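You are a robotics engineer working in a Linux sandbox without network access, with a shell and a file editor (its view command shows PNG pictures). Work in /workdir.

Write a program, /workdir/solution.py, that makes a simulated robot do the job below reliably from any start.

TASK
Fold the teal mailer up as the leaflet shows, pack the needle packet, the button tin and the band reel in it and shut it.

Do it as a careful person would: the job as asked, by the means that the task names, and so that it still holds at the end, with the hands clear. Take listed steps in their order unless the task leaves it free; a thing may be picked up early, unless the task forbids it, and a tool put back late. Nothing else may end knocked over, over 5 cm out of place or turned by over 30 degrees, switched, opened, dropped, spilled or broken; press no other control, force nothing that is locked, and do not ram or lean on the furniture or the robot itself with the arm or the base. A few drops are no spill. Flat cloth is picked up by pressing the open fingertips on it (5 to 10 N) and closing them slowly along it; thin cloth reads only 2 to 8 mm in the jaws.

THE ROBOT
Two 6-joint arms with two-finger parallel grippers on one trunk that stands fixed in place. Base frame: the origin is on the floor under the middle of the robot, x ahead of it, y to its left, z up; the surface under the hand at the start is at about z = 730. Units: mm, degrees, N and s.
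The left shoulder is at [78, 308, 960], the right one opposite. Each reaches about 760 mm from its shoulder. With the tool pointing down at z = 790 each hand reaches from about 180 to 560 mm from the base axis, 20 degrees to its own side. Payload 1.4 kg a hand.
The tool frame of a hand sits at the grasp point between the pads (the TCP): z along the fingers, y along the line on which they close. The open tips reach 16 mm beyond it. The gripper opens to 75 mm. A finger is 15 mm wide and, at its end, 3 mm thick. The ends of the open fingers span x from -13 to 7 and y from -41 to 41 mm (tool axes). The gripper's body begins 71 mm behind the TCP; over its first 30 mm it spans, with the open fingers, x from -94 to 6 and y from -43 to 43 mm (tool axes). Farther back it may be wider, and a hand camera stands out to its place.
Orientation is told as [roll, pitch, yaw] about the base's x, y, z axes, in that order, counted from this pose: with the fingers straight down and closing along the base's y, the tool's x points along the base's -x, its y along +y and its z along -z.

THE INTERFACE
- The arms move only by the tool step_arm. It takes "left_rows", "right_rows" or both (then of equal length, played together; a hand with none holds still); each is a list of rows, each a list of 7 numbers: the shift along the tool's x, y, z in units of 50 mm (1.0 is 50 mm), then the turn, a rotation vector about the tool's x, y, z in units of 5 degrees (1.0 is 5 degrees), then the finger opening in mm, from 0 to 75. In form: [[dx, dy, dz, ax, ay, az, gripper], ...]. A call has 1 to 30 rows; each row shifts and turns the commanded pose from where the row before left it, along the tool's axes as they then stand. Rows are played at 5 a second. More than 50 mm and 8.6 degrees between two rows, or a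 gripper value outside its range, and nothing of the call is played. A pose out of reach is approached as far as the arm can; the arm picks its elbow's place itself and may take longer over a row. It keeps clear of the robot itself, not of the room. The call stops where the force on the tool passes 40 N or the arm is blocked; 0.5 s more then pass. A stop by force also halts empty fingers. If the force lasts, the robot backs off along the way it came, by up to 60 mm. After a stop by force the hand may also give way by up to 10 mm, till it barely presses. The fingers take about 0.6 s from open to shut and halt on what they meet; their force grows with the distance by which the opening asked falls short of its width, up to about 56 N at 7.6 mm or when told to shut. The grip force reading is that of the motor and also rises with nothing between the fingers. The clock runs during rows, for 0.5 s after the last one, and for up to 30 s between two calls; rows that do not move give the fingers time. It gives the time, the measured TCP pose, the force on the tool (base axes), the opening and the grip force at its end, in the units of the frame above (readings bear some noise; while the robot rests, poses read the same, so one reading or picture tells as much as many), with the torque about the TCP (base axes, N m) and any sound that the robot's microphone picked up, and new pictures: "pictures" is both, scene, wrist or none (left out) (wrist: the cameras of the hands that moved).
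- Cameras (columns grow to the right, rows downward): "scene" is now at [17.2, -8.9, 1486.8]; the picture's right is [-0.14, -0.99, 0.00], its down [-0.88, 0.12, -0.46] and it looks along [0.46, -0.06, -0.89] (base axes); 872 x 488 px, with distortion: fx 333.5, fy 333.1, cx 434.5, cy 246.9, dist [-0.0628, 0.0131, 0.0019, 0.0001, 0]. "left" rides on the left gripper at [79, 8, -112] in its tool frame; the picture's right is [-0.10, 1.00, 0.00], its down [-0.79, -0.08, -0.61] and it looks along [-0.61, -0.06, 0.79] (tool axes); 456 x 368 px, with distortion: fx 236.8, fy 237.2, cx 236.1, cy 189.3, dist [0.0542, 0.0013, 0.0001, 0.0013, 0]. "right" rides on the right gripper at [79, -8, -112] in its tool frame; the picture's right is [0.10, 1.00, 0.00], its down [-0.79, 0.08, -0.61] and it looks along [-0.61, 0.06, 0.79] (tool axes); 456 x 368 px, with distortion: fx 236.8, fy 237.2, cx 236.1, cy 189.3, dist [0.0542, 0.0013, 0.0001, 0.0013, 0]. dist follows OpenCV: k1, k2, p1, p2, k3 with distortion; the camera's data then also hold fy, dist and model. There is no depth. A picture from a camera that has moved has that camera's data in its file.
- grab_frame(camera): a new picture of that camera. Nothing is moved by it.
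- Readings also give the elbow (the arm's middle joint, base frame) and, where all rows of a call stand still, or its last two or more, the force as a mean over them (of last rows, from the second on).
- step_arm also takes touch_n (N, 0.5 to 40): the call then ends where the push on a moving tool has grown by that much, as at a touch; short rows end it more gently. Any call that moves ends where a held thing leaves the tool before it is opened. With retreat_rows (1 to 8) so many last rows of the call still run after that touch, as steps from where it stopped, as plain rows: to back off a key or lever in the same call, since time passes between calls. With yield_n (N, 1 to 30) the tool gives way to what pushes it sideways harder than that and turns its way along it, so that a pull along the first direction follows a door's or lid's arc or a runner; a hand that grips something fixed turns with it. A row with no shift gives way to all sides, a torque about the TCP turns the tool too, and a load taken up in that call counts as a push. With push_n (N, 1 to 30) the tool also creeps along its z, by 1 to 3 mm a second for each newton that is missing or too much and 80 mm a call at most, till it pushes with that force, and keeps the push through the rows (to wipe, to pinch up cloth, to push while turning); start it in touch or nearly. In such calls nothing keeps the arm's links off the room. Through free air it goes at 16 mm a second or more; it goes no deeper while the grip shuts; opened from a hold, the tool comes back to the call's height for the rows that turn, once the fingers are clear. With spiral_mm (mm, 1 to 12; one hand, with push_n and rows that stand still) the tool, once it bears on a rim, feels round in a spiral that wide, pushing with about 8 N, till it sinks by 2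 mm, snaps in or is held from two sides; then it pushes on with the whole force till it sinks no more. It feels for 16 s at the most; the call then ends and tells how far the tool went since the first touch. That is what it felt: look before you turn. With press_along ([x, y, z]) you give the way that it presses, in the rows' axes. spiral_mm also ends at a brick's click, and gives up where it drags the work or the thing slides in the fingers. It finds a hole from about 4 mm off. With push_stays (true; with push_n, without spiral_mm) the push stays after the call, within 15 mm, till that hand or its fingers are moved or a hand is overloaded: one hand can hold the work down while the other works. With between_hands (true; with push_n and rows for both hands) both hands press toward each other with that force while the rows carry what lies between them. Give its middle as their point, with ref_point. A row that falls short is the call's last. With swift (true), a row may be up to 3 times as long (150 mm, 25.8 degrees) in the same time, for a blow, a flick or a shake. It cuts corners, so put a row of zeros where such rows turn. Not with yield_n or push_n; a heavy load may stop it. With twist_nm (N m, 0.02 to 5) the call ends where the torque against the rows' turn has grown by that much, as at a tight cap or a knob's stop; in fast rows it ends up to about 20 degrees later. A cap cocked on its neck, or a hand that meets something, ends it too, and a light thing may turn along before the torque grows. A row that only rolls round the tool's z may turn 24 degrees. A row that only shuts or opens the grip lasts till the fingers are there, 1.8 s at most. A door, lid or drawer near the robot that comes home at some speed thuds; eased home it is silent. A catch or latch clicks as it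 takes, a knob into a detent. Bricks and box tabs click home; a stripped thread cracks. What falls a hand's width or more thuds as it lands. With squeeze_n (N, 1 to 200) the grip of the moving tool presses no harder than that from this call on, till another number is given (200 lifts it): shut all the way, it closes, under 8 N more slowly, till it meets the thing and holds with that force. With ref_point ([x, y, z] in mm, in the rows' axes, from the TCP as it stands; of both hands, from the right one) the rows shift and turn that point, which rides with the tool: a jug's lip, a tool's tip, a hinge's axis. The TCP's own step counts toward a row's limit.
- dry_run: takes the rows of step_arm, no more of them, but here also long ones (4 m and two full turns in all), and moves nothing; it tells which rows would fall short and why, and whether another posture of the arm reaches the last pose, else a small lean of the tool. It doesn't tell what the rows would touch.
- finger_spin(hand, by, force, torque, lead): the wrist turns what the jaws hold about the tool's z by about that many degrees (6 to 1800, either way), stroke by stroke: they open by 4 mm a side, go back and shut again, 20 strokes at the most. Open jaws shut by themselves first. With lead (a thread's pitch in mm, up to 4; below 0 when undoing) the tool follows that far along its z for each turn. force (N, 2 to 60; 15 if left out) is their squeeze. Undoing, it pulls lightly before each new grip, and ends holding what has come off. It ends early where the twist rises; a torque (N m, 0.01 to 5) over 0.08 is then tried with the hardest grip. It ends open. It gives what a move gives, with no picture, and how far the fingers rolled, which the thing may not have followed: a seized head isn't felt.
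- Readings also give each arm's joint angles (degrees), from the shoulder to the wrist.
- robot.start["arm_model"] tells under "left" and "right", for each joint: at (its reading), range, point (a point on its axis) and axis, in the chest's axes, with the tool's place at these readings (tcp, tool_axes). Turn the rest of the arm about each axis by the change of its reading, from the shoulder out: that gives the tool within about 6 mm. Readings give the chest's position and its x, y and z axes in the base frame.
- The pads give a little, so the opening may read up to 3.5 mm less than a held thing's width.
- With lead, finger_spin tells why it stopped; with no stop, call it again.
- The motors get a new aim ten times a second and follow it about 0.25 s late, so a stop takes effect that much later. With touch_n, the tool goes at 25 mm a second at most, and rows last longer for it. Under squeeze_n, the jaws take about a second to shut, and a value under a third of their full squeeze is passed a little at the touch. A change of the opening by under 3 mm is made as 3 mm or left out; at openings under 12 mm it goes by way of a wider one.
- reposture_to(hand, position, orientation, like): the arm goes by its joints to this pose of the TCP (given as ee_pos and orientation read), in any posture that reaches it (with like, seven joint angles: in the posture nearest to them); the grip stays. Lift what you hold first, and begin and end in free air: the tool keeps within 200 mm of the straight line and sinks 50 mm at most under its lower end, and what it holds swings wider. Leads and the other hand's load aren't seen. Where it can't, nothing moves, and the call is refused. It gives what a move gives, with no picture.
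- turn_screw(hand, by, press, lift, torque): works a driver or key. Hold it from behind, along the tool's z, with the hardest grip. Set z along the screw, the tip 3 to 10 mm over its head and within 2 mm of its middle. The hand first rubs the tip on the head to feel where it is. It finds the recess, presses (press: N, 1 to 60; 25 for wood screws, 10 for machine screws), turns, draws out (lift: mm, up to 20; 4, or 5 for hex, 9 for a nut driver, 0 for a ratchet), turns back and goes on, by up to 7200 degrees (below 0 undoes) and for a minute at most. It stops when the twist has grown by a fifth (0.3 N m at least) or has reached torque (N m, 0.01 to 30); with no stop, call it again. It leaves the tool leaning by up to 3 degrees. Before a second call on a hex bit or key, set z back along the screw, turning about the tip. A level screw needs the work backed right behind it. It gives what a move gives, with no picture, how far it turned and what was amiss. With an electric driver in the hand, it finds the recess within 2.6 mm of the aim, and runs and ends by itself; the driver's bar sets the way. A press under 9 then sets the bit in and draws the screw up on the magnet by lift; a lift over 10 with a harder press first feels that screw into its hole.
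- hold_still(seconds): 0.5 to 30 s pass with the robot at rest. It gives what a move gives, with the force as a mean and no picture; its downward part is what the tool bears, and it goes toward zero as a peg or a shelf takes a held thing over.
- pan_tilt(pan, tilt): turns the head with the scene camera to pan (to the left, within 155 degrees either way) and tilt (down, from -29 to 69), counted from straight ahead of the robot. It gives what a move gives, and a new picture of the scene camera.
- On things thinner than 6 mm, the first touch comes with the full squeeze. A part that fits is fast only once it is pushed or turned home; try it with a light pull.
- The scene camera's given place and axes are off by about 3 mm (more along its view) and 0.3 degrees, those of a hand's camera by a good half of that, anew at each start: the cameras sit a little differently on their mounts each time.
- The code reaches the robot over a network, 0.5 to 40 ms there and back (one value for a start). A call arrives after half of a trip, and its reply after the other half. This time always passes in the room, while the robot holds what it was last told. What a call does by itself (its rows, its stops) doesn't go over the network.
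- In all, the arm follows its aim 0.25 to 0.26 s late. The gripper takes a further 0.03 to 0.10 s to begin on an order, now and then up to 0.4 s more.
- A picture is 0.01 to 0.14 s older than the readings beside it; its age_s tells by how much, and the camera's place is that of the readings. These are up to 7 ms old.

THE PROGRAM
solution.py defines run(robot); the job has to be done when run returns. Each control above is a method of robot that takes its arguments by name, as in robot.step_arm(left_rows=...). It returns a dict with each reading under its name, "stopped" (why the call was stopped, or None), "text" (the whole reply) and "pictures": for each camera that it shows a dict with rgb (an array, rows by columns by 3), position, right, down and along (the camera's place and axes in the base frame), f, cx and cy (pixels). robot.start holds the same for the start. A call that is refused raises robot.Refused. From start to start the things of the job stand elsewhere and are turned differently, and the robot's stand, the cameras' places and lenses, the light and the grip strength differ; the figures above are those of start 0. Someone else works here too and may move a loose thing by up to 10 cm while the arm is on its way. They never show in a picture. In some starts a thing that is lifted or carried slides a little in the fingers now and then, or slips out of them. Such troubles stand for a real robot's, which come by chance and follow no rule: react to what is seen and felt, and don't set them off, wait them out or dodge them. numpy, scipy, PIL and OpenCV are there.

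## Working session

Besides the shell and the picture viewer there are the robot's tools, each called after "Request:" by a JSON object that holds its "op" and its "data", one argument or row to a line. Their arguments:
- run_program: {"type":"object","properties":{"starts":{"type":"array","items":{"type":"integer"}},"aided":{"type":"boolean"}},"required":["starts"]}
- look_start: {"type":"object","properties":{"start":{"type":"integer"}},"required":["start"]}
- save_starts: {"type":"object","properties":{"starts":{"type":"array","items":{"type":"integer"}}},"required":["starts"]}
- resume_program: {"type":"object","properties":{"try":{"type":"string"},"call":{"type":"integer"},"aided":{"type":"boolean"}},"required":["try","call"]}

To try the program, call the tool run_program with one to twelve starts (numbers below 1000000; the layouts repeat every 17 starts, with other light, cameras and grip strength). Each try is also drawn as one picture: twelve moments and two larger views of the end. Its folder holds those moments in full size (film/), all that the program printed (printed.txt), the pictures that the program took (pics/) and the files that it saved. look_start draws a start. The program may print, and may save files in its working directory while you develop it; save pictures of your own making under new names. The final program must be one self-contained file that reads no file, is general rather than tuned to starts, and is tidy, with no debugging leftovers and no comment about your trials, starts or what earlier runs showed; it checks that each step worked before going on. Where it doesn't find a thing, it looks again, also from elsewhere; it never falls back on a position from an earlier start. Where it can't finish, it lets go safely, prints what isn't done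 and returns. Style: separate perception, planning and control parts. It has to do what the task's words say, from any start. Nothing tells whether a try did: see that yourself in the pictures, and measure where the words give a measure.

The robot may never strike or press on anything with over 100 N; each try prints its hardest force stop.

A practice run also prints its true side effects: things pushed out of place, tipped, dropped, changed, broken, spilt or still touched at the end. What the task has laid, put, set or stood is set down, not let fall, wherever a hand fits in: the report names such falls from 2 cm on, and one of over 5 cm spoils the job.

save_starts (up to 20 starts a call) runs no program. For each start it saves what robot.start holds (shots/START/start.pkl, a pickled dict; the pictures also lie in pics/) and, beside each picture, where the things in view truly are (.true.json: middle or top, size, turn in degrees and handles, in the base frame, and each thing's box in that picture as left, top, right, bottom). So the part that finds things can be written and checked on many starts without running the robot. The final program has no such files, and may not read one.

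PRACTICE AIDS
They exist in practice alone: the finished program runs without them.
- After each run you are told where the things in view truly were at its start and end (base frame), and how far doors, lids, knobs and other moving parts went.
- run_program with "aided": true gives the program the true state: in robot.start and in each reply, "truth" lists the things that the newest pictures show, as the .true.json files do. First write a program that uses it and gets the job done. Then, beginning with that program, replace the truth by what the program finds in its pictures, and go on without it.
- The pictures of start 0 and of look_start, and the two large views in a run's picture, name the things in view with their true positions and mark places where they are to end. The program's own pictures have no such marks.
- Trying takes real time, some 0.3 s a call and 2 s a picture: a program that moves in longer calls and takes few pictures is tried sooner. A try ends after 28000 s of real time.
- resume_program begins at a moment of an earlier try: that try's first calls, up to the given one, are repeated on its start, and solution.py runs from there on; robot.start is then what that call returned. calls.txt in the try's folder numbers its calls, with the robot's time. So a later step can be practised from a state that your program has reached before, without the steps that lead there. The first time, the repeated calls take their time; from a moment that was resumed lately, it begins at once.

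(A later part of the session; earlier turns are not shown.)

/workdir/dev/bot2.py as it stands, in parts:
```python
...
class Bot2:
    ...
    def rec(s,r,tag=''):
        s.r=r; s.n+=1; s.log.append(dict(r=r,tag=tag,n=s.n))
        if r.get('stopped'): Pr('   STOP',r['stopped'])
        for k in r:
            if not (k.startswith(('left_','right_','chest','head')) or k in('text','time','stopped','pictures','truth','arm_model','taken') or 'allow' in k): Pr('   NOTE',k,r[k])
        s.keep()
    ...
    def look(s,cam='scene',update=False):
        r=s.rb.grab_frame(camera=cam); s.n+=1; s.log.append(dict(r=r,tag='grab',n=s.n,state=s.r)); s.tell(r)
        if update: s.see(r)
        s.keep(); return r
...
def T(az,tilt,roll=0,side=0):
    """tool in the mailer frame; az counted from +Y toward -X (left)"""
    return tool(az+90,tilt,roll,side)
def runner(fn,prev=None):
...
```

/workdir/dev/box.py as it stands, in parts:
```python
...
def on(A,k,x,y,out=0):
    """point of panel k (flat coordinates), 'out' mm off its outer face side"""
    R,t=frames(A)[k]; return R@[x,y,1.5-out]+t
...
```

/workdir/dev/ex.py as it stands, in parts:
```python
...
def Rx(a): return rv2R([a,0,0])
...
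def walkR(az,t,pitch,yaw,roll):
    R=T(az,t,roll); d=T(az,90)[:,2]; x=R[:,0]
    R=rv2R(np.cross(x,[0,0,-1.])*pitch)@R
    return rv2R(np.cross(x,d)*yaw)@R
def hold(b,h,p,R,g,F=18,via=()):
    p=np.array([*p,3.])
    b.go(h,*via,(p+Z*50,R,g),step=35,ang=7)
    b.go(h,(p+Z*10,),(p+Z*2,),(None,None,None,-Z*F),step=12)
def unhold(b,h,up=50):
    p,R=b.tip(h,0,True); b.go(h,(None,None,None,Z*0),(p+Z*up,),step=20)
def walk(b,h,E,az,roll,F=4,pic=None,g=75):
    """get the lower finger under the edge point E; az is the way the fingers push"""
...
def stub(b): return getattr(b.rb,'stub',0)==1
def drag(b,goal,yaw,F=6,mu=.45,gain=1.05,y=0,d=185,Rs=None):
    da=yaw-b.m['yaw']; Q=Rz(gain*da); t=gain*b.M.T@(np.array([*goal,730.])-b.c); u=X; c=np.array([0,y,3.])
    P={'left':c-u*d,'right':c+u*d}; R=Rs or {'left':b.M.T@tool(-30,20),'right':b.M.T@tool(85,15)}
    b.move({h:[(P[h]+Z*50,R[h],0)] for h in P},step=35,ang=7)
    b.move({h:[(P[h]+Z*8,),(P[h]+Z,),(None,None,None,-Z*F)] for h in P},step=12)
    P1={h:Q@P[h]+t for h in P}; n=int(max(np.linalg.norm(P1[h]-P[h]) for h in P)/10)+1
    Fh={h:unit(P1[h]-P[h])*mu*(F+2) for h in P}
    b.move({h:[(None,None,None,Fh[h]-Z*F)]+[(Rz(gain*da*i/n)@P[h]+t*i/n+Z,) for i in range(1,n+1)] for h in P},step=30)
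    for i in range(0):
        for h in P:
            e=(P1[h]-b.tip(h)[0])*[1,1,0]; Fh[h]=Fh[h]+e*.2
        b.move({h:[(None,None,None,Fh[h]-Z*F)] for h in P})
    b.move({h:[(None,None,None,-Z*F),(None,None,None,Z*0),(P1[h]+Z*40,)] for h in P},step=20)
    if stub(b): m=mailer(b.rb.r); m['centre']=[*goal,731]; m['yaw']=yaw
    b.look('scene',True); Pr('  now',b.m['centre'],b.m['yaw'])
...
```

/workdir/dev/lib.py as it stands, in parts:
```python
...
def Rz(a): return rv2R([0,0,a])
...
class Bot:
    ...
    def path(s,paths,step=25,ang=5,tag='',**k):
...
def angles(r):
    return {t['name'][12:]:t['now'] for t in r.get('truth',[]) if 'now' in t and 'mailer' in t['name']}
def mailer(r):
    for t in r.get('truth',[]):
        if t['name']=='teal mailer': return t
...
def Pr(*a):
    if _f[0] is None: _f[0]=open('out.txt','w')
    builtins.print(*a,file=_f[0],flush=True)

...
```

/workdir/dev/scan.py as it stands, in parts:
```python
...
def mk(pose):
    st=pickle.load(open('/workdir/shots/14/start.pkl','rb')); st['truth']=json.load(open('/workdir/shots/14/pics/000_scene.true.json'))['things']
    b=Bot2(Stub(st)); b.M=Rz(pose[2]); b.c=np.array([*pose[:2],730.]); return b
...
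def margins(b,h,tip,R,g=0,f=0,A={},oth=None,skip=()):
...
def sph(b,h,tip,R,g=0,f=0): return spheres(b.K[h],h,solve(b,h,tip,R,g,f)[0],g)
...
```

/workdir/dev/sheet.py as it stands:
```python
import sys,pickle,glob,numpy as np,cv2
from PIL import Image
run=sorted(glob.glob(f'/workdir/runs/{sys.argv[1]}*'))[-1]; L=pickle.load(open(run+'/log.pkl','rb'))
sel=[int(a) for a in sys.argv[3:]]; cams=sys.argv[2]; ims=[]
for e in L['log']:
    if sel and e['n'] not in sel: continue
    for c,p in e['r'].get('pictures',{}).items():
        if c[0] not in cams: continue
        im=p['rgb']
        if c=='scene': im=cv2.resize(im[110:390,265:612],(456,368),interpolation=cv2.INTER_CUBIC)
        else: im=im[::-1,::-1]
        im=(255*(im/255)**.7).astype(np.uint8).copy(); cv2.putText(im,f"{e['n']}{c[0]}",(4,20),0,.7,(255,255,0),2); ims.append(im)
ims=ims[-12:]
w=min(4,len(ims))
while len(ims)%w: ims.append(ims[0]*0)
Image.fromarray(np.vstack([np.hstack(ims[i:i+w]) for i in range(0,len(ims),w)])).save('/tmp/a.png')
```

```bash
cd /workdir/dev; cat >> scan.py <<'E'
def scan2(b,h,cases,opts,n=5,normal=None,**k):
    """cheapest smooth orientation sequence: cases [(tip,A,g,f)], opts list of (az,tilt,roll)"""
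    Rs=[T(*o) for o in opts]; S=np.zeros((len(cases),len(opts))); Kk={}
    for i,(tip,A,g,f) in enumerate(cases):
        for j,R in enumerate(Rs):
            if normal and R[:,2]@normal[i]>.05: S[i,j]=-99; continue
            m=margins(b,h,tip,R,g,f,A,**k); kk=min(m,key=m.get); S[i,j]=m[kk]; Kk[i,j]=kk
    Q=Rot.from_matrix(np.array(Rs)).as_quat(); D=2*np.degrees(np.arccos(np.clip(np.abs(Q@Q.T),0,1)))
    C=np.maximum(0,24-S)**2*.3; best=C[0]; back=[]
    for i in range(1,len(cases)):
        t=best[:,None]+(D/12)**2; back.append(t.argmin(0)); best=t.min(0)+C[i]
    for j in np.argsort(best)[:n]:
        p=[j]
        for bk in back[::-1]: p.append(bk[p[-1]])
        p=p[::-1]; print(round(best[j]),[(opts[q],round(S[i,q]),Kk.get((i,q))) for i,q in enumerate(p)])
E
cat > /tmp/t.py <<'E'
from scan import *
b=mk((430,0,-90))
oth=sph(b,'left',(-175,0,3),T(-72,37),72)
A0={'B':82,'F':84}
opts=list(itertools.product(range(30,151,15),(30,40,50),range(-90,181,30)))
for e,sy in(('rfe',-1),('rbe',1)):
    cs=[];N=[]
    for a in(-10,45,90,143):
        A={**A0,e:a}
        if e=='rfe': A['rbe']=84
        cs.append((on(A,e,127,sy*80,4),A,0,0)); N.append(on(A,e,127,0,1)-on(A,e,127,0,0))
    print(e); scan2(b,'right',cs,opts,3,N,oth=oth)
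E
time python3 - < /tmp/t.py
```

```text
rfe
8 [((45, 50, 120), 21, 'rfe'), ((45, 40, 120), 28, 'rfe'), ((75, 30, 150), 28, 'rfe'), ((105, 40, 180), 24, 'rfe')]
11 [((45, 50, -30), 21, 'rfe'), ((60, 50, -30), 27, 'rfe'), ((90, 50, 0), 28, 'rfe'), ((105, 50, 0), 22, 'rfe')]
14 [((45, 50, -30), 21, 'rfe'), ((75, 40, 0), 24, 'rfe'), ((90, 40, 0), 24, 'rfe'), ((105, 40, 0), 20, 'rfe')]
rbe
28 [((120, 30, 180), 15, 'ext'), ((105, 30, 180), 23, 'rbe'), ((75, 30, 150), 27, 'rw'), ((45, 30, 120), 24, 'rbe')]
30 [((120, 30, 180), 15, 'ext'), ((105, 30, 180), 23, 'rbe'), ((75, 30, 150), 27, 'rw'), ((45, 40, 120), 28, 'j6')]
30 [((120, 30, 180), 15, 'ext'), ((90, 40, 150), 27, 'rbe'), ((60, 40, 120), 31, 'rbe'), ((60, 50, 120), 29, 'rw')]
real	0m6.512s
user	0m6.570s
sys	0m0.067s
```

```bash
cd /workdir; python3 - <<'E'
s=open('dev/ex.py').read()
s=s.replace("def drag(b,goal,yaw,F=6,mu=.45,gain=1.05,y=0,d=185,Rs=None):","def drag(b,goal,yaw,F=6,mu=.45,gain=1.05,y=0,d=185,Rs=None,P=None):")
s=s.replace("P={'left':c-u*d,'right':c+u*d};","P={h:np.array([*P[h],3.]) for h in P} if P else {'left':c-u*d,'right':c+u*d};")
s+='''
def hand(s): return 'right' if s>0 else 'left'
def Ts(s,az,t,r=0): return T(s*az,t,s*r)
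def V(s,x,y,z): return np.array([s*x,y,z],float)
def wait(b,t): b.rec(b.rb.hold_still(seconds=t))
def ear(b,s,sy,hold_s=10,top=146):
    e=('r' if s>0 else 'l')+('f' if sy<0 else 'b')+'e'; h=hand(s); A0=dict(b.A)
    O=np.array([(45,45,120),(45,40,120),(75,30,150),(105,35,180)] if sy<0 else [(115,30,180),(105,30,180),(75,30,150),(45,35,120)])
    R=lambda a:Ts(s,*[np.interp(a,[-10,45,90,143],O[:,i]) for i in range(3)]); P=lambda a:on({**A0,e:a},e,s*127,sy*78,3)
    b.go(h,(V(s,190,P(-15)[1],90),R(-15),0),step=30,ang=7); b.go(h,(P(-15)+V(s,35,0,0),),(P(-15),),step=20)
    def sweep(seq): b.go(h,*[(P(a),R(a)) for a in seq],step=20,ang=7,pic='both',A=lambda u:{**A0,e:np.interp(u,[0,1],[seq[0],seq[-1]])})
    sweep(range(0,91,10)); sweep([100,110,120,130,140,top]); b.A={**A0,e:140}; wait(b,hold_s)
    b.go(h,*[(P(a),R(a)) for a in(125,105,85)],(P(85)+V(s,40,0,10),),(P(85)+V(s,90,0,60),),step=20,ang=7,pic='scene',A=None); b.A={**A0,e:84}
'''
open('dev/ex.py','w').write(s)
E
cat > solution.py <<'E'
import sys; sys.path.insert(0,'/workdir/dev')
from ex import *
def main(b):
    b.A={'B':140}; f=-int(np.sign(walkR(90,15,0,0,90)[2,1]))
    go=lambda *W,**k: b.go('right',*W,f=f,**k)
    def P(a): return on({'B':a},'B',55,np.interp(a,[90,140],[230,224]),2)
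    def R(a): return T(np.interp(a,[0,45,90,143],[90,90,120,120]),np.interp(a,[0,15,45,100,143],[45,55,58,55,40]),np.interp(a,[0,45,100,143],[90,55,40,55]))
    def sweep(seq,pic='scene'): go(*[(P(a),R(a),60,Z*0) for a in seq],step=25,ang=12,pic=pic,A=lambda u:{'B':np.interp(u,[0,1],[seq[0],seq[-1]])}); b.A={'B':seq[-1]}
    sweep((149,)); wait(b,12); sweep((130,120,110,100,90,82)); go(([150,80,190],None,60),pic='scene'); go(([170,0,120],))
    unhold(b,'left'); b.look('scene',True)
    drag(b,(385,0),-103,P={'left':(-185,0),'right':(110,-10)})
    drag(b,(430,0),-89)
    hold(b,'left',(-175,0),T(-72,37),72,24)
    b.go('right',([100,-80,90],T(20,12,-60),75),step=30,ang=7)
    f=walk(b,'right',(-30,-117),0,-90,F=3.5,pic='wrist')
    A0=dict(b.A)
    def sweep(seq): b.go('right',*[(on({'F':a},'F',-30,-np.interp(a,[0,40],[107,102]),np.interp(a,[0,20,60],[3,5,3])),T(np.interp(a,[0,90],[0,15]),np.interp(a,[0,20,90,140],[45,50,45,35]),-90),np.interp(a,[0,60,140],[75,60,40]),Z*0) for a in seq],f=f,step=25,ang=12,pic='both',A=lambda u:{**A0,'F':np.interp(u,[0,1],[seq[0],seq[-1]])})
    sweep((10,20,30,40)); sweep((50,60,70,80,90)); sweep((100,110,120,130,140,146)); wait(b,12); sweep((130,110,90,75))
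    b.A={**A0,'F':84}; b.go('right',([0,-100,100],),([120,-100,120],T(45,30,30),0),step=30,ang=7,pic='scene')
run=runner(main,('027_start14',44))
E
python3 dev/stub.py 027:44
```

```text
   near before 47 12 {'r:Lid': (-4, 0), 'r:Tk': (-3, 0), 'r:rw': (2, 0)}
   near before 54 11 {'r:Tk': (-28, 8), 'r:rw': (-14, 10), 'r:Lid': (-17, 10), 'r:B': (-8, 9), 'r:rbe': (-5, 9)}
   near before 55 9 {'r:B': (-4, 6), 'r:Lid': (-17, 6), 'r:Tk': (-30, 7), 'r:rbe': (-4, 0), 'r:rw': (-14, 6)}
  now [385, 0, 731] -103
   near before 59 13 {'r:rw': (-11, 7)}
   near before 60 9 {'r:rw': (-10, 8)}
  now [430, 0, 731] -89
last #76 r tip [119.6 -94.8 129.4] err [-0.4  5.2  9.4] F [-1.5  0.9 -5.4] o 0.0
```

```bash
cd /workdir; sed -i "s/'right':(110,-10)})/'right':(110,-10)},Rs={'left':T(-80,25),'right':T(90,30)})/; s/drag(b,(430,0),-89)/drag(b,(430,0),-89,Rs={'left':T(-75,25),'right':T(75,25)})/" solution.py; python3 dev/stub.py 027:44
```

```text
   near before 47 12 {'r:Lid': (-4, 0), 'r:Tk': (-3, 0), 'r:rw': (2, 0)}
   near before 54 11 {'r:Lid': (-17, 10), 'r:rw': (-24, 10), 'r:Tk': (-24, 9), 'r:rbe': (-9, 9), 'r:B': (-3, 9)}
   near before 55 9 {'r:B': (-3, 0), 'r:Lid': (-17, 6), 'r:Tk': (-20, 0), 'r:rbe': (-4, 7), 'r:rw': (-24, 0)}
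  now [385, 0, 731] -103
   near before 59 13 {'r:rw': (-12, 9)}
   near before 60 9 {'r:rw': (-11, 7)}
  now [430, 0, 731] -89
last #76 r tip [119.6 -94.8 129.4] err [-0.4  5.2  9.4] F [-1.5  0.9 -5.4] o 0.0
```

Request:
{"op": "resume_program", "data": {
  "try": "027_start14",
  "call": 44,
  "aided": true
}}

```text
start 14: the program ran to its end; ended at 177 s after 32 calls; force stops 0; side effects: parcel left inner is still touched; picture: runs/028_start14/film.png
truly, at the start (base frame, mm): teal mailer middle [373.0, -12.0, 731.0], turned -94.0 degrees; needle packet middle [395.0, -305.0, 738.0], turned -67.0 degrees; teal mailer inside top [377.0, -13.0, 733.0], turned -94.0 degrees; button tin middle [302.0, 300.0, 738.0], turned -44.0 degrees; band reel middle [483.0, -226.0, 738.0], turned -127.0 degrees; teal mailer left front ear middle [298.0, 108.0, 731.0], turned to -0.0 degrees (shut 90.0, open 0.0); teal mailer left outer wall middle [382.0, 112.0, 731.0], turned to -0.0 degrees (shut 90.0, open 0.0); teal mailer front wall middle [288.0, -6.0, 731.0], turned to 0.0 degrees (shut 90.0, open 0.0); teal mailer left wall top middle [385.0, 147.0, 731.0], turned to 0.0 degrees (shut 90.0, open 0.0); teal mailer left inner wall middle [388.0, 181.0, 731.0], turned to 0.0 degrees (shut 90.0, open 0.0); teal mailer left back ear middle [465.0, 95.0, 731.0], turned to 0.0 degrees (shut 90.0, open 0.0); teal mailer back wall middle [458.0, -19.0, 731.0], turned to -0.0 degrees (shut 90.0, open 0.0); teal mailer right front ear middle [280.0, -119.0, 731.0], turned to -0.0 degrees (shut 90.0, open 0.0); teal mailer right outer wall middle [363.0, -137.0, 731.0], turned to -0.0 degrees (shut 90.0, open 0.0); teal mailer left lid wing middle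 [550.0, 79.0, 731.0], turned to 0.0 degrees (shut 90.0, open 0.0); teal mailer lid middle [542.0, -26.0, 731.0], turned to -0.0 degrees (shut 90.0, open 0.0)
truly, at the end (base frame, mm): teal mailer middle [463.0, 4.0, 732.0], turned -81.0 degrees; needle packet middle [403.0, -317.0, 738.0], turned -67.0 degrees; teal mailer inside top [467.0, 5.0, 733.0], turned -81.0 degrees; button tin middle [302.0, 300.0, 738.0], turned -44.0 degrees; band reel middle [544.0, -326.0, 738.0], turned -123.0 degrees; teal mailer left inner wall middle [432.0, 196.0, 731.0], turned to 1.5 degrees (shut 90.0, open 0.0); teal mailer left wall top middle [438.0, 162.0, 731.0], turned to -1.3 degrees (shut 90.0, open 0.0); teal mailer left outer wall middle [443.0, 128.0, 732.0], turned to -0.0 degrees (shut 90.0, open 0.0); teal mailer left back ear middle [507.0, 127.0, 760.0], turned to -0.9 degrees (shut 90.0, open 0.0); teal mailer left front ear middle [362.0, 103.0, 732.0], turned to 1.1 degrees (shut 90.0, open 0.0); teal mailer left lid wing middle [529.0, 121.0, 843.0], turned to 0.0 degrees (shut 90.0, open 0.0); teal mailer right front ear middle [398.0, -121.0, 732.0], turned to 0.3 degrees (shut 90.0, open 0.0); teal mailer back wall middle [526.0, 14.0, 762.0], turned to 72.8 degrees (shut 90.0, open 0.0); teal mailer front wall middle [379.0, -9.0, 732.0], turned to 0.6 degrees (shut 90.0, open 0.0); teal mailer lid middle [546.0, 17.0, 843.0], turned to 5.0 degrees (shut 90.0, open 0.0); teal mailer right outer wall middle [483.0, -119.0, 732.0], turned to 0.7 degrees (shut 90.0, open 0.0)
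truly, parts that move: teal mailer left front ear turns from 90 (shut) to 0 (open) degrees: -0 at the start, -0 to 1.7 on the way, 1.1 at the end; teal mailer left outer wall turns from 90 (shut) to 0 (open) degrees: -0 at the start, -1 to 2.4 on the way, -0 at the end; teal mailer front wall turns from 90 (shut) to 0 (open) degrees: 0 at the start, 0 to 12.3 on the way, 0.6 at the end; teal mailer left wall top turns from 90 (shut) to 0 (open) degrees: 0 at the start, -1.3 to 9.4 on the way, -1.3 at the end; teal mailer left inner wall turns from 90 (shut) to 0 (open) degrees: 0 at the start, 0 to 10.4 on the way, 1.5 at the end; teal mailer left back ear turns from 90 (shut) to 0 (open) degrees: 0 at the start, -5.7 to 0.1 on the way, -0.9 at the end; teal mailer back wall turns from 90 (shut) to 0 (open) degrees: -0 at the start, -0 to 136 on the way, 72.8 at the end; teal mailer right front ear turns from 90 (shut) to 0 (open) degrees: -0 at the start, -0 to 0.3 on the way, 0.3 at the end
```

```bash
cd /workdir; cat runs/028_start14/out.txt | cut -c1-130; python3 dev/sheet.py 028 s
```

```text
#45 r tip [ 53.5 -85.5  93.2] err [-1.5  5.2  2.4] F [-2.7 -2.3 -6.2] o 61.0
      [0. 0. 2.] 1.0 tilt 0 lbe=-3 lfe=1 li=1 Lid=18
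#47 r tip [ 55.5  80.7 173.7] err [ 0.5  0.3 -1.8] F [0.2 0.4 0.5] o 61.0
      [0. 0. 2.] 1.0 tilt 0 B=81 lbe=-1 lfe=1 li=1 Lid=6 rbe=-1
#48 r tip [150.3  80.6 189.6] err [ 0.3  0.6 -0.4] F [0.1 0.  0.7] o 61.0
      [0. 0. 2.] 1.0 tilt 0 B=81 lbe=-1 lfe=1 li=1 Lid=6 rbe=-1
#49 r tip [169.2  -0.4 120.8] err [-0.8 -0.4  0.8] F [ 0.6  0.1 -0.1] o 61.0
#50 l tip [-177.8    0.4   55.6] err [0.2 0.4 0.6] F [-0.6 -0.4  0.8] o 70.1
      [0. 0. 2.] 1.0 tilt 0 lbe=-1 lfe=1 rbe=-1
#52 l tip [-184.2   -0.3   53. ] err [ 0.8 -0.3  0. ] F [-0.4 -0.1 -0.3] o 0.0
#52 r tip [113.4 -10.2  52.2] err [ 3.4 -0.2 -0.8] F [-1.   0.3 -2.2] o 0.0
#53 l tip [-184.4   -1.2    3.8] err [ 0.6 -1.2 -0.2] F [ 0.3  0.1 -8. ] o 0.0
#53 r tip [112.8 -10.9   4.8] err [ 2.8 -0.9  0.8] F [ -3.2   0.2 -14.1] o 0.0
#54 l tip [-216.1  -24.5    4.1] err [-8.4 -1.7  0.1] F [-1.3 -1.9 -6. ] o 0.0
#54 r tip [75.8 65.1  4.5] err [-0.3  7.   0.5] F [-1.8  2.  -6.2] o 0.0
#55 l tip [-211.6  -22.8   42. ] err [-3.8  0.1 -1. ] F [-0.1 -0.4  3.1] o 0.0
#55 r tip [76.  59.4 42.9] err [-0.1  1.3 -0.1] F [ 1.7 -0.3  4. ] o 0.0
      [-32.4  32.1   2. ] 15.0 tilt 0 lbe=-1 lfe=1 rbe=-1
  now [386.0, 2.0, 732.0] -105.0
#57 l tip [-185.2   -0.3   51.3] err [-0.2 -0.3 -1.7] F [-0.5 -0.1  0.7] o 0.0
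#57 r tip [184.5  -0.3  52.6] err [-0.5 -0.3 -0.4] F [ 0.5 -0.4  2.1] o 0.0
#58 l tip [-186.8   -1.4    4. ] err [-1.8 -1.4  0. ] F [ 0.4  0.2 -8. ] o 0.0
#58 r tip [187.9  -2.6   4. ] err [ 2.9 -2.6  0. ] F [ -1.5   0.6 -10.6] o 0.0
#59 l tip [-190.1  -15.     4.3] err [-3.1 -6.7  0.3] F [-0.3 -2.7 -6.1] o 0.0
#59 r tip [169.1 109.4   0.4] err [ 1.9 10.8 -3.6] F [ 0.5  0.7 -0.9] o 0.0
#60 l tip [-188.9   -7.3   42.3] err [-1.9  1.  -0.7] F [-0.2 -0.3  2.3] o 0.0
#60 r tip [170.2  99.6  44.5] err [3.1 0.9 1.5] F [-0.3 -0.   1.1] o 0.0
      [-5.2 19.3  2. ] 9.0 tilt 0 lbe=-1 lfe=1 rbe=-1
  now [406.0, 2.0, 732.0] -96.0
#62 l tip [-174.    -0.    53.3] err [ 1.  -0.   0.3] F [-0.2  0.3  0.8] o 72.2
#63 l tip [-176.3   -7.4    0.4] err [-1.3 -7.4 -4.6] F [  0.2  -0.2 -23.2] o 72.2
#64 r tip [101.8 -82.1  89.9] err [ 1.8 -2.1 -0.1] F [-0.  -0.5  3.5] o 75.0
#65 r tip [ -27.9 -129.    40.6] err [2.1 0.  0.6] F [ 0.1 -0.1  1.5] o 75.0
#66 r tip [ -28.7 -127.7    1.5] err [ 1.3 -0.7  1.5] F [ 0.2  0.3 -3.5] o 74.8
#67 r tip [ -29.  -117.2    1.2] err [1.  0.8 1.2] F [-0.1  3.4 -2.4] o 75.0
#68 r tip [ -29.  -116.7    4.3] err [ 1.   1.3 -2.7] F [-0.4  3.2  2.2] o 75.0
      [-0.1  1.   2. ] 0.0 tilt 0 B=73 F=2 lbe=-1 lfe=1 li=1 Lid=5
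#69 r tip [ -29.2 -114.9    7.1] err [0.8 3.1 0.1] F [1.3 1.8 4. ] o 75.0
      [-0.1  1.   9. ] 0.0 tilt 2 B=73 F=2 lbe=-1 lfe=1 li=2 lt=2 Lid=5
#70 r tip [ -28.7 -116.1    3. ] err [ 1.3 -7.1 -4. ] F [0.4 2.8 1.5] o 75.0
      [-0.1  1.   3. ] 0.0 tilt 0 B=73 F=2 lbe=-1 lfe=1 li=1 lo=-1 Lid=5
#71 r tip [ -28.2 -107.8   18.3] err [  1.8 -14.4 -10.9] F [0.2 3.3 0. ] o 65.0
      [-2.2  1.8 28. ] 0.0 tilt 10 B=73 F=3 lbe=-1 lfe=1 li=5 lt=4 Lid=5
#72 r tip [-22.9 -87.7  28.5] err [  7.1 -30.7 -21. ] F [-0.7  7.2 -1.3] o 52.6
      [-4.6 14.6 46. ] 3.0 tilt 17 B=73 F=6 lbe=-1 lfe=1 li=8 lo=2 lt=7 Lid=5
#73 r tip [ -3.8 -51.7   7.9] err [ 26.2 -35.9 -22.9] F [-2.2  6.3 -1.1] o 38.8
      [-8.5 52.4 25. ] 14.0 tilt 9 B=74 F=12 lbe=-1 lfe=1 li=4 lo=2 lt=4 Lid=5
#75 r tip [-22.  -71.   44.3] err [ 8.  -1.6 -2.8] F [-0.5 -0.7  1.5] o 56.1
      [-18.7  53.3  59. ] 15.0 tilt 22 B=74 F=4 lfe=1 li=10 lo=2 lt=9 Lid=5
#76 r tip [120.6 -99.8 121.8] err [0.6 0.2 1.8] F [-1.3  0.5 -1.9] o 0.0
      [-7.9 56.5  2. ] 15.0 tilt 0 B=73 lfe=1 li=2 lt=-1 Lid=5
```

```bash
cd /workdir/dev; cat > /tmp/t.py <<'E'
from scan import *
L=pickle.load(open('/workdir/runs/028_start14/log.pkl','rb'))
for e in L['log']:
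    a=angles(e['r']); 
    if a:
        T_={t['name']:t for t in e['r']['truth']}
        print(e['n'],e['r'].get('time'),a.get('back wall'),a.get('lid'),[T_[k]['centre'][2] for k in T_ if 'back ear' in k])
b=mk((430,0,-90)); A0={'B':80}
for hx in(-35,):
 for hT in((-90,45,0),(-80,45,0),(-100,45,0),(-90,28,180),(-90,50,90)):
  m=margins(b,'left',(hx,0,3),T(*hT),72,0,A0,skip=('base',)); k=min(m,key=m.get); print(hT,k,round(m[k]))
  oth=sph(b,'left',(hx,0,3),T(*hT),72)
  for x,az,g in((50,0,45),(70,0,45),(70,0,75),(70,15,45)):
    out=[]
    for W in((12,0,-8),(12,22,-8),(12,22,12),(35,22,12),(45,10,5)):
        R=walkR(az,*W,-90); f=-int(np.sign(walkR(az,15,0,0,-90)[2,1])); m=margins(b,'right',(x,-117,5),R,g,f,A0,oth,skip=('F',)); k=min(m,key=m.get); out.append((round(m[k]),k))
    print('   ',x,az,g,out)
E
python3 - < /tmp/t.py
```

```text
45 94.2 None 17.5 [753.0]
46 106.8 None 16.9 [753.0]
47 109.8 81.1 6.3 [761.0, 761.0]
48 111.3 81.1 6.3 [761.0, 761.0]
49 113.1 None None [761.0, 761.0]
50 117.0 None None [761.0, 761.0]
51 None None None [761.0, 761.0]
52 118.8 None None [761.0, 761.0]
53 121.1 None None [761.0, 761.0]
54 123.8 None None [760.0, 760.0]
55 126.2 None None [760.0, 760.0]
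56 None None None [760.0, 760.0]
57 127.3 None None [760.0, 760.0]
58 129.6 None None [760.0, 760.0]
59 133.0 None None [760.0, 760.0]
60 135.3 None None [760.0, 760.0]
61 None None None [760.0, 760.0]
62 136.4 None None [760.0, 760.0]
63 141.2 None None [760.0, 760.0]
64 142.9 None None [760.0]
65 144.4 73.4 5.0 [760.0]
66 146.2 73.4 5.0 [760.0]
67 147.7 73.4 5.0 [760.0]
68 149.2 73.4 5.0 [761.0]
69 152.5 73.4 5.0 [763.0]
70 154.0 73.4 5.0 [761.0]
71 155.5 73.4 5.0 [767.0]
72 157.0 73.4 5.0 [770.0]
73 158.8 73.7 5.0 [765.0]
74 171.3 73.7 5.0 [765.0]
75 172.6 73.7 5.0 [773.0]
76 176.6 72.8 5.0 [760.0]
(-90, 45, 0) B 5
    50 0 45 [(1, 'arm'), (20, 'arm'), (22, 'arm'), (40, 'table'), (15, 'plat')]
    70 0 45 [(10, 'arm'), (37, 'arm'), (35, 'arm'), (37, 'j3'), (15, 'plat')]
    70 0 75 [(3, 'arm'), (39, 'arm'), (18, 'arm'), (40, 'j3'), (30, 'plat')]
    70 15 45 [(23, 'arm'), (34, 'arm'), (43, 'arm'), (35, 'j3'), (16, 'plat')]
(-80, 45, 0) Lid 17
    50 0 45 [(-2, 'arm'), (14, 'arm'), (20, 'arm'), (40, 'table'), (15, 'plat')]
    70 0 45 [(6, 'arm'), (31, 'arm'), (31, 'arm'), (37, 'j3'), (15, 'plat')]
    70 0 75 [(-4, 'arm'), (31, 'arm'), (11, 'arm'), (40, 'j3'), (30, 'plat')]
    70 15 45 [(20, 'arm'), (29, 'arm'), (40, 'arm'), (35, 'j3'), (16, 'plat')]
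(-100, 45, 0) lw -11
    50 0 45 [(3, 'arm'), (27, 'arm'), (27, 'arm'), (40, 'table'), (15, 'plat')]
    70 0 45 [(16, 'arm'), (45, 'arm'), (41, 'arm'), (37, 'j3'), (15, 'plat')]
    70 0 75 [(10, 'arm'), (48, 'arm'), (26, 'arm'), (40, 'j3'), (30, 'plat')]
    70 15 45 [(25, 'arm'), (41, 'arm'), (48, 'arm'), (35, 'j3'), (16, 'plat')]
(-90, 28, 180) lw -17
    50 0 45 [(29, 'arm'), (48, 'arm'), (52, 'table'), (40, 'table'), (15, 'plat')]
    70 0 45 [(32, 'arm'), (52, 'table'), (52, 'rfe'), (37, 'j3'), (15, 'plat')]
    70 0 75 [(21, 'arm'), (44, 'arm'), (37, 'arm'), (40, 'j3'), (30, 'plat')]
    70 15 45 [(45, 'arm'), (52, 'table'), (49, 'rfe'), (35, 'j3'), (16, 'plat')]
(-90, 50, 90) j6 -47
    50 0 45 [(9, 'arm'), (52, 'table'), (42, 'arm'), (40, 'table'), (15, 'plat')]
    70 0 45 [(26, 'arm'), (52, 'table'), (52, 'rfe'), (37, 'j3'), (15, 'plat')]
    70 0 75 [(28, 'arm'), (52, 'table'), (52, 'rfe'), (40, 'j3'), (30, 'plat')]
    70 15 45 [(19, 'arm'), (52, 'table'), (49, 'rfe'), (35, 'j3'), (16, 'plat')]
```

```bash
cd /workdir; python3 - <<'E'
s=open('dev/ex.py').read()
s=s.replace("[(Rz(gain*da*i/n)@P[h]+t*i/n+Z,) for i in range(1,n+1)] for h in P},step=30)","[(Rz(gain*da*i/n)@P[h]+t*i/n+Z,Rz(gain*da*i/n*(Rs is not None))@R[h]) for i in range(1,n+1)] for h in P},step=30,A=None)")
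s=s.replace("(P1[h]+Z*40,)] for h in P},step=20)","(P1[h]+Z*40,)] for h in P},step=20,A=None)")
open('dev/ex.py','w').write(s)
E
cat > solution.py <<'E'
import sys; sys.path.insert(0,'/workdir/dev')
from ex import *
def main(b):
    b.A={'B':140}; f=-int(np.sign(walkR(90,15,0,0,90)[2,1]))
    go=lambda *W,**k: b.go('right',*W,f=f,**k)
    def P(a): return on({'B':a},'B',55,np.interp(a,[90,140],[230,224]),2)
    def R(a): return T(np.interp(a,[0,45,90,143],[90,90,120,120]),np.interp(a,[0,15,45,100,143],[45,55,58,55,40]),np.interp(a,[0,45,100,143],[90,55,40,55]))
    def sweep(seq,pic='scene'): go(*[(P(a),R(a),60,Z*0) for a in seq],step=25,ang=12,pic=pic,A=lambda u:{'B':np.interp(u,[0,1],[seq[0],seq[-1]])}); b.A={'B':seq[-1]}
    sweep((145,)); wait(b,25); sweep((130,120,110,100,90,82)); go(([150,80,190],None,60),pic='scene'); go(([170,0,120],))
    unhold(b,'left'); b.look('scene',True)
    drag(b,(385,0),-103,F=12,gain=1,P={'left':(-185,0),'right':(125,-15)},Rs={'left':T(-80,25),'right':T(80,35)})
    drag(b,(430,0),-90,F=12,gain=1,Rs={'left':T(-70,25),'right':T(70,25)})
    b.go('right',([150,-80,90],T(20,12,-60),50),step=30,ang=7)
    hold(b,'left',(-35,-11),T(-82,45),60,26,via=[([-120,-20,80],T(-80,40))])
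    f=walk(b,'right',(65,-117),10,-90,F=3.5,pic='wrist',g=50)
    A0=dict(b.A)
    def sweep(seq): b.go('right',*[(on({'F':a},'F',np.interp(a,[0,20,70],[65,60,30]),-np.interp(a,[0,40],[107,102]),np.interp(a,[0,20,60],[3,5,3])),T(np.interp(a,[0,90],[10,20]),np.interp(a,[0,20,90,140],[45,50,45,35]),-90),np.interp(a,[0,60,140],[50,60,40]),Z*0) for a in seq],f=f,step=25,ang=12,pic='both',A=lambda u:{**A0,'F':np.interp(u,[0,1],[seq[0],seq[-1]])}); b.A={**A0,'F':seq[-1]}
    sweep((10,20,30,40)); sweep((50,60,70,80,90,100)); sweep((85,70,55,40))
    unhold(b,'left',30); hold(b,'left',(-175,0),T(-72,37),72,24)
    sweep((50,70,90)); sweep((100,110,120,130,140,146)); wait(b,20); sweep((130,110,90,75))
    b.A={**A0,'F':84}; b.go('right',([40,-100,100],),([120,-100,120],T(45,30,30),0),step=30,ang=7,pic='scene')
run=runner(main,('027_start14',44))
E
python3 dev/stub.py 027:44
```

```text
   near before 47 11 {'r:Lid': (6, 0), 'r:Tk': (5, 0)}
   tight before 52 [  0.2  53.4 185.3 217.4] [4 0 5 5] 6
   tight before 53 [  1.9  84.  185.3 217.1] [0 0 0 4] 13
   tight before 54 [  2.3  84.4 185.4 216.9] [ 0  0  0 12] 13
  now [385, 0, 731] -103
  now [430, 0, 731] -90
   near before 72 6 {'l:F': (-11, 4), 'l:lfe': (2, 5)}
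   tight before 72 [ 58.8 192.2 126.6   2.3] [0 0 0 5] 6
   near before 73 4 {'l:F': (-8, 0), 'l:lfe': (5, 0)}
last #81 r tip [119.6 -94.8 129.3] err [-0.4  5.2  9.3] F [-1.5  0.9 -5.3] o 0.0
```

```bash
cd /workdir; sed -i "s/(-35,-11),T(-82,45),60,26/(-35,-5),T(-84,45),54,26/; s/sweep((50,60,70,80,90,100))/sweep((50,60,70,80,90))/; s/sweep((85,70,55,40))/sweep((75,55,40))/; s/'right':T(80,35)/'right':T(90,30)/" solution.py;  python3 dev/stub.py 027:44
```

```text
   near before 47 11 {'r:Lid': (6, 0), 'r:Tk': (5, 0)}
  now [385, 0, 731] -103
  now [430, 0, 731] -90
   near before 72 5 {'l:F': (-2, 4), 'l:lfe': (6, 4)}
last #81 r tip [119.6 -94.8 129.3] err [-0.4  5.2  9.3] F [-1.5  0.9 -5.3] o 0.0
```

Request:
{"op": "resume_program", "data": {
  "try": "027_start14",
  "call": 44,
  "aided": true
}}

```text
start 14: the program ran to its end; ended at 135 s after 9 calls; force stops 0; side effects: parcel right side is still touched; parcel left inner is still touched; picture: runs/029_start14/film.png
truly, at the start (base frame, mm): teal mailer middle [373.0, -12.0, 731.0], turned -94.0 degrees; needle packet middle [395.0, -305.0, 738.0], turned -67.0 degrees; teal mailer inside top [377.0, -13.0, 733.0], turned -94.0 degrees; button tin middle [302.0, 300.0, 738.0], turned -44.0 degrees; band reel middle [483.0, -226.0, 738.0], turned -127.0 degrees; teal mailer left front ear middle [298.0, 108.0, 731.0], turned to -0.0 degrees (shut 90.0, open 0.0); teal mailer left outer wall middle [382.0, 112.0, 731.0], turned to -0.0 degrees (shut 90.0, open 0.0); teal mailer front wall middle [288.0, -6.0, 731.0], turned to 0.0 degrees (shut 90.0, open 0.0); teal mailer left wall top middle [385.0, 147.0, 731.0], turned to 0.0 degrees (shut 90.0, open 0.0); teal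 mailer left inner wall middle [388.0, 181.0, 731.0], turned to 0.0 degrees (shut 90.0, open 0.0); teal mailer left back ear middle [465.0, 95.0, 731.0], turned to 0.0 degrees (shut 90.0, open 0.0); teal mailer back wall middle [458.0, -19.0, 731.0], turned to -0.0 degrees (shut 90.0, open 0.0); teal mailer right front ear middle [280.0, -119.0, 731.0], turned to -0.0 degrees (shut 90.0, open 0.0); teal mailer right outer wall middle [363.0, -137.0, 731.0], turned to -0.0 degrees (shut 90.0, open 0.0); teal mailer left lid wing middle [550.0, 79.0, 731.0], turned to 0.0 degrees (shut 90.0, open 0.0); teal mailer lid middle [542.0, -26.0, 731.0], turned to -0.0 degrees (shut 90.0, open 0.0)
truly, at the end (base frame, mm): teal mailer middle [342.0, -9.0, 731.0], turned -120.0 degrees; needle packet middle [403.0, -317.0, 738.0], turned -67.0 degrees; teal mailer inside top [345.0, -11.0, 733.0], turned -120.0 degrees; button tin middle [302.0, 300.0, 738.0], turned -44.0 degrees; band reel middle [544.0, -326.0, 738.0], turned -123.0 degrees; teal mailer left inner wall middle [440.0, 158.0, 731.0], turned to 0.7 degrees (shut 90.0, open 0.0); teal mailer right outer wall middle [279.0, -117.0, 731.0], turned to -0.1 degrees (shut 90.0, open 0.0); teal mailer right wall top middle [261.0, -147.0, 731.0], turned to 0.5 degrees (shut 90.0, open 0.0); teal mailer left wall top middle [423.0, 129.0, 731.0], turned to -0.7 degrees (shut 90.0, open 0.0); teal mailer right inner wall middle [244.0, -177.0, 732.0], turned to 0.1 degrees (shut 90.0, open 0.0); teal mailer left outer wall middle [405.0, 99.0, 732.0], turned to 0.0 degrees (shut 90.0, open 0.0); teal mailer right front ear middle [212.0, -65.0, 732.0], turned to 0.0 degrees (shut 90.0, open 0.0); teal mailer right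 back ear middle [336.0, -138.0, 761.0], turned to -1.0 degrees (shut 90.0, open 0.0); teal mailer left back ear middle [451.0, 59.0, 761.0], turned to -1.0 degrees (shut 90.0, open 0.0); teal mailer left front ear middle [327.0, 131.0, 732.0], turned to 1.3 degrees (shut 90.0, open 0.0); teal mailer right lid wing middle [352.0, -137.0, 846.0], turned to 0.0 degrees (shut 90.0, open 0.0)
truly, parts that move: teal mailer left front ear turns from 90 (shut) to 0 (open) degrees: -0 at the start, -0 to 1.3 on the way, 1.3 at the end; teal mailer left outer wall turns from 90 (shut) to 0 (open) degrees: -0 at the start, -0.2 to -0 on the way, 0 at the end; teal mailer front wall turns from 90 (shut) to 0 (open) degrees: 0 at the start, 0 to 0.1 on the way, 0.1 at the end; teal mailer left wall top turns from 90 (shut) to 0 (open) degrees: 0 at the start, -0.9 to 0 on the way, -0.7 at the end; teal mailer left inner wall turns from 90 (shut) to 0 (open) degrees: 0 at the start, 0 to 1 on the way, 0.7 at the end; teal mailer left back ear turns from 90 (shut) to 0 (open) degrees: 0 at the start, -4.9 to 0 on the way, -1 at the end; teal mailer back wall turns from 90 (shut) to 0 (open) degrees: -0 at the start, -0 to 82.7 on the way, 80.2 at the end; teal mailer right front ear turns from 90 (shut) to 0 (open) degrees: -0 at the start, -0 to -0 on the way, 0 at the end
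```

```bash
cd /workdir; cat runs/029_start14/out.txt | cut -c1-130; python3 dev/sheet.py 029 s
```

```text
#45 r tip [ 53.3 -79.6 102.9] err [-1.7  4.5  2.3] F [-2.7 -2.1 -6.1] o 60.9
      [0. 0. 2.] 1.0 tilt 0 lbe=-3 lfe=1 li=1 Lid=12
#47 r tip [ 56.4  81.1 173.9] err [ 1.4  0.6 -1.6] F [-0.1  0.2  0.2] o 61.0
      [0. 0. 2.] 1.0 tilt 0 B=83 lbe=-1 lfe=1 li=1 Lid=2 rbe=-1
#48 r tip [150.9  79.9 189.2] err [ 0.9 -0.1 -0.8] F [0.2 0.1 1. ] o 61.0
      [0. 0. 2.] 1.0 tilt 0 B=80 lbe=-1 lfe=1 li=1 Lid=1 rbe=-1
#49 r tip [169.8  -0.4 120.6] err [-0.2 -0.4  0.6] F [-0.5 -0.2 -1.2] o 61.0
#50 l tip [-178.1    1.4   56. ] err [-0.1  1.4  1. ] F [-0.7 -0.7  1.2] o 70.1
      [0. 0. 2.] 1.0 tilt 0 lbe=-1 lfe=1 rbe=-1
#52 l tip [-184.3   -0.6   52.8] err [ 0.7 -0.6 -0.2] F [-0.3 -0.2  0.6] o 0.0
#52 r tip [128.6 -14.9  52.4] err [ 3.6  0.1 -0.6] F [-1.2  0.2 -2.4] o 0.0
   NOTE right hand out of reach, approached as far as the arm can row 13 (row 13: the arm would meet the robot's body; short by 6.
20, in run
    try: fn(b)
         ~~^^^
  File "solution.py", line 11, in main
    drag(b,(385,0),-103,F=12,gain=1,P={'left':(-185,0),'right':(125,-15)},Rs={'left':T(-80,25),'right':T(90,30)})
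    ~~~~^^^^^^^^^^^^^^^^^^^^^^^^^^^^^^^^^^^^^^^^^^^^^^^^^^^^^^^^^^^^^^^^^^^^^^^^^^^^^^^^^^^^^^^^^^^^^^^^^^^^^^^^^
  File "/workdir/dev/ex.py", line 33, in drag
    b.move({h:[(P[h]+Z*8,),(P[h]+Z,),(None,None,None,-Z*F)] for h in P},step=12)
    ~~~~~~^^^^^^^^^^^^^^^^^^^^^^^^^^^^^^^^^^^^^^^^^^^^^^^^^^^^^^^^^^^^^^^^^^^^^^
  File "/workdir/dev/bot2.py", line 90, in move
    if bad and not r['stopped']: raise ValueError('short')
                                 ^^^^^^^^^^^^^^^^^^^^^^^^^
ValueError: short
```

```bash
cd /workdir; cat >> dev/ex.py <<'E'
def carry(b,goal,yaw,B=80):
    A={'B':B}; P=on(A,'B',56,238); R=Rx(B-90)@T(90,45,0)
    b.go('right',(P+X*60+Z*20,R,70),(P,),step=25,ang=7); b.go('right',(None,None,0),pic='wrist')
    da=yaw-b.m['yaw']; t=b.M.T@(np.array([*goal,730.])-b.c)
    b.go('right',*[(Rz(da*u)@P+t*u+Z,Rz(da*u)@R) for u in np.linspace(0,1,13)],step=25,A=None,pic='both')
    if stub(b): m=mailer(b.rb.r); m['centre']=[*goal,731]; m['yaw']=yaw
    b.go('right',(None,None,70),A=None); b.look('scene',True); Pr('  now',b.m['centre'],b.m['yaw'])
    b.go('right',(P+X*90+Z*20,),pic='both')
E
python3 - <<'E'
s=open('/workdir/solution.py').read()
i=s.index("    b.A={'B':140}"); j=s.index("    b.go('right',([150,-80,90]")
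s=s[:i]+"""    b.A={'B':80}
    unhold(b,'left'); b.go('left',([-200,-20,120],)); b.look('scene',True)
    carry(b,(430,0),-90)
    b.go('right',([200,0,150],))
"""+s[j:].replace("'027_start14',44","'029_start14',48")
open('/workdir/solution.py','w').write(s)
E
python3 dev/stub.py 029:48
```

```text
   joint before 50 left 6 5.0
   near before 53 1 {'r:Tk': (5, 0)}
   joint before 54 right 4 3.0
   joint before 55 right 4 3.0
  now [430, 0, 731] -90
^^^^^^^^
  File "/workdir/dev/bot2.py", line 100, in go
    def go(s,h,*W,f=0,**k): return s.move({h:list(W)},f={h:f},**k)
  File "/workdir/dev/bot2.py", line 51, in move
    q=s.inv(h,pi,Ri,q); Q[h].append((q,gi,F0+(F1-F0)*i/n,Ri@s.tipoff(h,ff,gi)))
  File "/workdir/dev/bot2.py", line 26, in inv
    if e>1 or (q<K.rng[:,0]+2).any() or (q>K.rng[:,1]-2).any(): raise ValueError(f'unreachable {h} {p} {q} {e}')
ValueError: unreachable right [517.9 -85.3 928.6] [ 14.3  61.3  27.8  86.5  43.  -67.8] 0.012810890488769778

last #55 r tip [-48.6 171.9 175.3] err [-1.4 -1.7 -8.4] F [-1.4  0.1 -0.9] o 70.0
```

```bash
cd /workdir/dev; cat > /tmp/t.py <<'E'
from scan import *
for Yp,Xp in((238,56),(235,50)):
 for t in(20,30,45,60,75,90):
  for d in(-10,-3):
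    out=[]
    for pose in((340,-5,-120),(385,0,-105),(435,0,-90)):
        b=mk(pose); A={'B':80}; m=margins(b,'right',on(A,'B',Xp,Yp),Rx(d)@T(90,t,0),70,0,A,skip=('Tk',)); k=min(m,key=m.get); out.append((round(m[k]),k))
    if Yp==238: print(t,d,out)
E
python3 - < /tmp/t.py
```

```text
20 -10 [(48, 'j4'), (19, 'j4'), (-99, 'ik')]
20 -3 [(56, 'j4'), (35, 'j4'), (-99, 'ik')]
30 -10 [(67, 'j4'), (39, 'j4'), (-99, 'ik')]
30 -3 [(75, 'j4'), (53, 'j4'), (-99, 'ik')]
45 -10 [(81, 'j5'), (64, 'ext'), (-4, 'ext')]
45 -3 [(77, 'j3'), (72, 'ext'), (26, 'ext')]
60 -10 [(58, 'j3'), (51, 'j5'), (29, 'ext')]
60 -3 [(54, 'j3'), (56, 'j5'), (42, 'ext')]
75 -10 [(36, 'j3'), (36, 'j5'), (21, 'j5')]
75 -3 [(33, 'j3'), (39, 'j5'), (23, 'j5')]
90 -10 [(-7, 'j4'), (18, 'j4'), (8, 'j5')]
90 -3 [(-7, 'j4'), (17, 'j4'), (8, 'j5')]
```

```bash
cd /workdir; sed -i "s/R=Rx(B-90)@T(90,45,0)/R=Rx(-6)@T(90,63,0)/" dev/ex.py; sed -i "s/b.go('left',(\[-200,-20,120\],))/b.go('left',([-180,-20,100],T(-70,30)))/" solution.py; python3 dev/stub.py 029:48
```

```text
  now [430, 0, 731] -90
   near before 69 5 {'l:F': (-2, 4), 'l:lfe': (6, 4)}
last #78 r tip [ 122.  -101.2  118.4] err [ 2.  -1.2 -1.6] F [ 0.  -0.3  0.9] o 0.0
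```

Request:
{"op": "resume_program", "data": {
  "try": "029_start14",
  "call": 48,
  "aided": true
}}

```text
start 14: the program ran to its end; ended at 205 s after 30 calls; force stops 0; side effects: parcel left inner is still touched; picture: runs/030_start14/film.png
truly, at the start (base frame, mm): teal mailer middle [373.0, -12.0, 731.0], turned -94.0 degrees; needle packet middle [395.0, -305.0, 738.0], turned -67.0 degrees; teal mailer inside top [377.0, -13.0, 733.0], turned -94.0 degrees; button tin middle [302.0, 300.0, 738.0], turned -44.0 degrees; band reel middle [483.0, -226.0, 738.0], turned -127.0 degrees; teal mailer left front ear middle [298.0, 108.0, 731.0], turned to -0.0 degrees (shut 90.0, open 0.0); teal mailer left outer wall middle [382.0, 112.0, 731.0], turned to -0.0 degrees (shut 90.0, open 0.0); teal mailer front wall middle [288.0, -6.0, 731.0], turned to 0.0 degrees (shut 90.0, open 0.0); teal mailer left wall top middle [385.0, 147.0, 731.0], turned to 0.0 degrees (shut 90.0, open 0.0); teal mailer left inner wall middle [388.0, 181.0, 731.0], turned to 0.0 degrees (shut 90.0, open 0.0); teal mailer left back ear middle [465.0, 95.0, 731.0], turned to 0.0 degrees (shut 90.0, open 0.0); teal mailer back wall middle [458.0, -19.0, 731.0], turned to -0.0 degrees (shut 90.0, open 0.0); teal mailer right front ear middle [280.0, -119.0, 731.0], turned to -0.0 degrees (shut 90.0, open 0.0); teal mailer right outer wall middle [363.0, -137.0, 731.0], turned to -0.0 degrees (shut 90.0, open 0.0); teal mailer left lid wing middle [550.0, 79.0, 731.0], turned to 0.0 degrees (shut 90.0, open 0.0); teal mailer lid middle [542.0, -26.0, 731.0], turned to -0.0 degrees (shut 90.0, open 0.0)
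truly, at the end (base frame, mm): teal mailer middle [436.0, -1.0, 732.0], turned -91.0 degrees; needle packet middle [403.0, -317.0, 738.0], turned -67.0 degrees; teal mailer inside top [440.0, -1.0, 733.0], turned -91.0 degrees; button tin middle [302.0, 300.0, 738.0], turned -44.0 degrees; band reel middle [544.0, -326.0, 738.0], turned -123.0 degrees; teal mailer left inner wall middle [439.0, 193.0, 731.0], turned to 0.9 degrees (shut 90.0, open 0.0); teal mailer left wall top middle [438.0, 158.0, 731.0], turned to -0.8 degrees (shut 90.0, open 0.0); teal mailer left outer wall middle [438.0, 124.0, 732.0], turned to -0.0 degrees (shut 90.0, open 0.0); teal mailer left back ear middle [497.0, 112.0, 761.0], turned to -0.9 degrees (shut 90.0, open 0.0); teal mailer left front ear middle [354.0, 113.0, 732.0], turned to 1.2 degrees (shut 90.0, open 0.0); teal mailer right front ear middle [351.0, -114.0, 732.0], turned to 0.1 degrees (shut 90.0, open 0.0); teal mailer left lid wing middle [511.0, 103.0, 846.0], turned to 0.0 degrees (shut 90.0, open 0.0); teal mailer right outer wall middle [435.0, -126.0, 732.0], turned to 0.1 degrees (shut 90.0, open 0.0); teal mailer right wall top middle [434.0, -161.0, 732.0], turned to -0.1 degrees (shut 90.0, open 0.0); teal mailer right lid wing middle [508.0, -108.0, 846.0], turned to 0.0 degrees (shut 90.0, open 0.0); teal mailer front wall middle [351.0, 0.0, 732.0], turned to 0.8 degrees (shut 90.0, open 0.0)
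truly, parts that move: teal mailer left front ear turns from 90 (shut) to 0 (open) degrees: -0 at the start, -0 to 1.3 on the way, 1.2 at the end; teal mailer left outer wall turns from 90 (shut) to 0 (open) degrees: -0 at the start, -0.2 to 0.7 on the way, -0 at the end; teal mailer front wall turns from 90 (shut) to 0 (open) degrees: 0 at the start, 0 to 3.7 on the way, 0.8 at the end; teal mailer left wall top turns from 90 (shut) to 0 (open) degrees: 0 at the start, -0.9 to 0 on the way, -0.8 at the end; teal mailer left inner wall turns from 90 (shut) to 0 (open) degrees: 0 at the start, 0 to 1 on the way, 0.9 at the end; teal mailer left back ear turns from 90 (shut) to 0 (open) degrees: 0 at the start, -4.9 to 0 on the way, -0.9 at the end; teal mailer back wall turns from 90 (shut) to 0 (open) degrees: -0 at the start, -0 to 82.7 on the way, 79.8 at the end; teal mailer right front ear turns from 90 (shut) to 0 (open) degrees: -0 at the start, -0 to 0.1 on the way, 0.1 at the end
```

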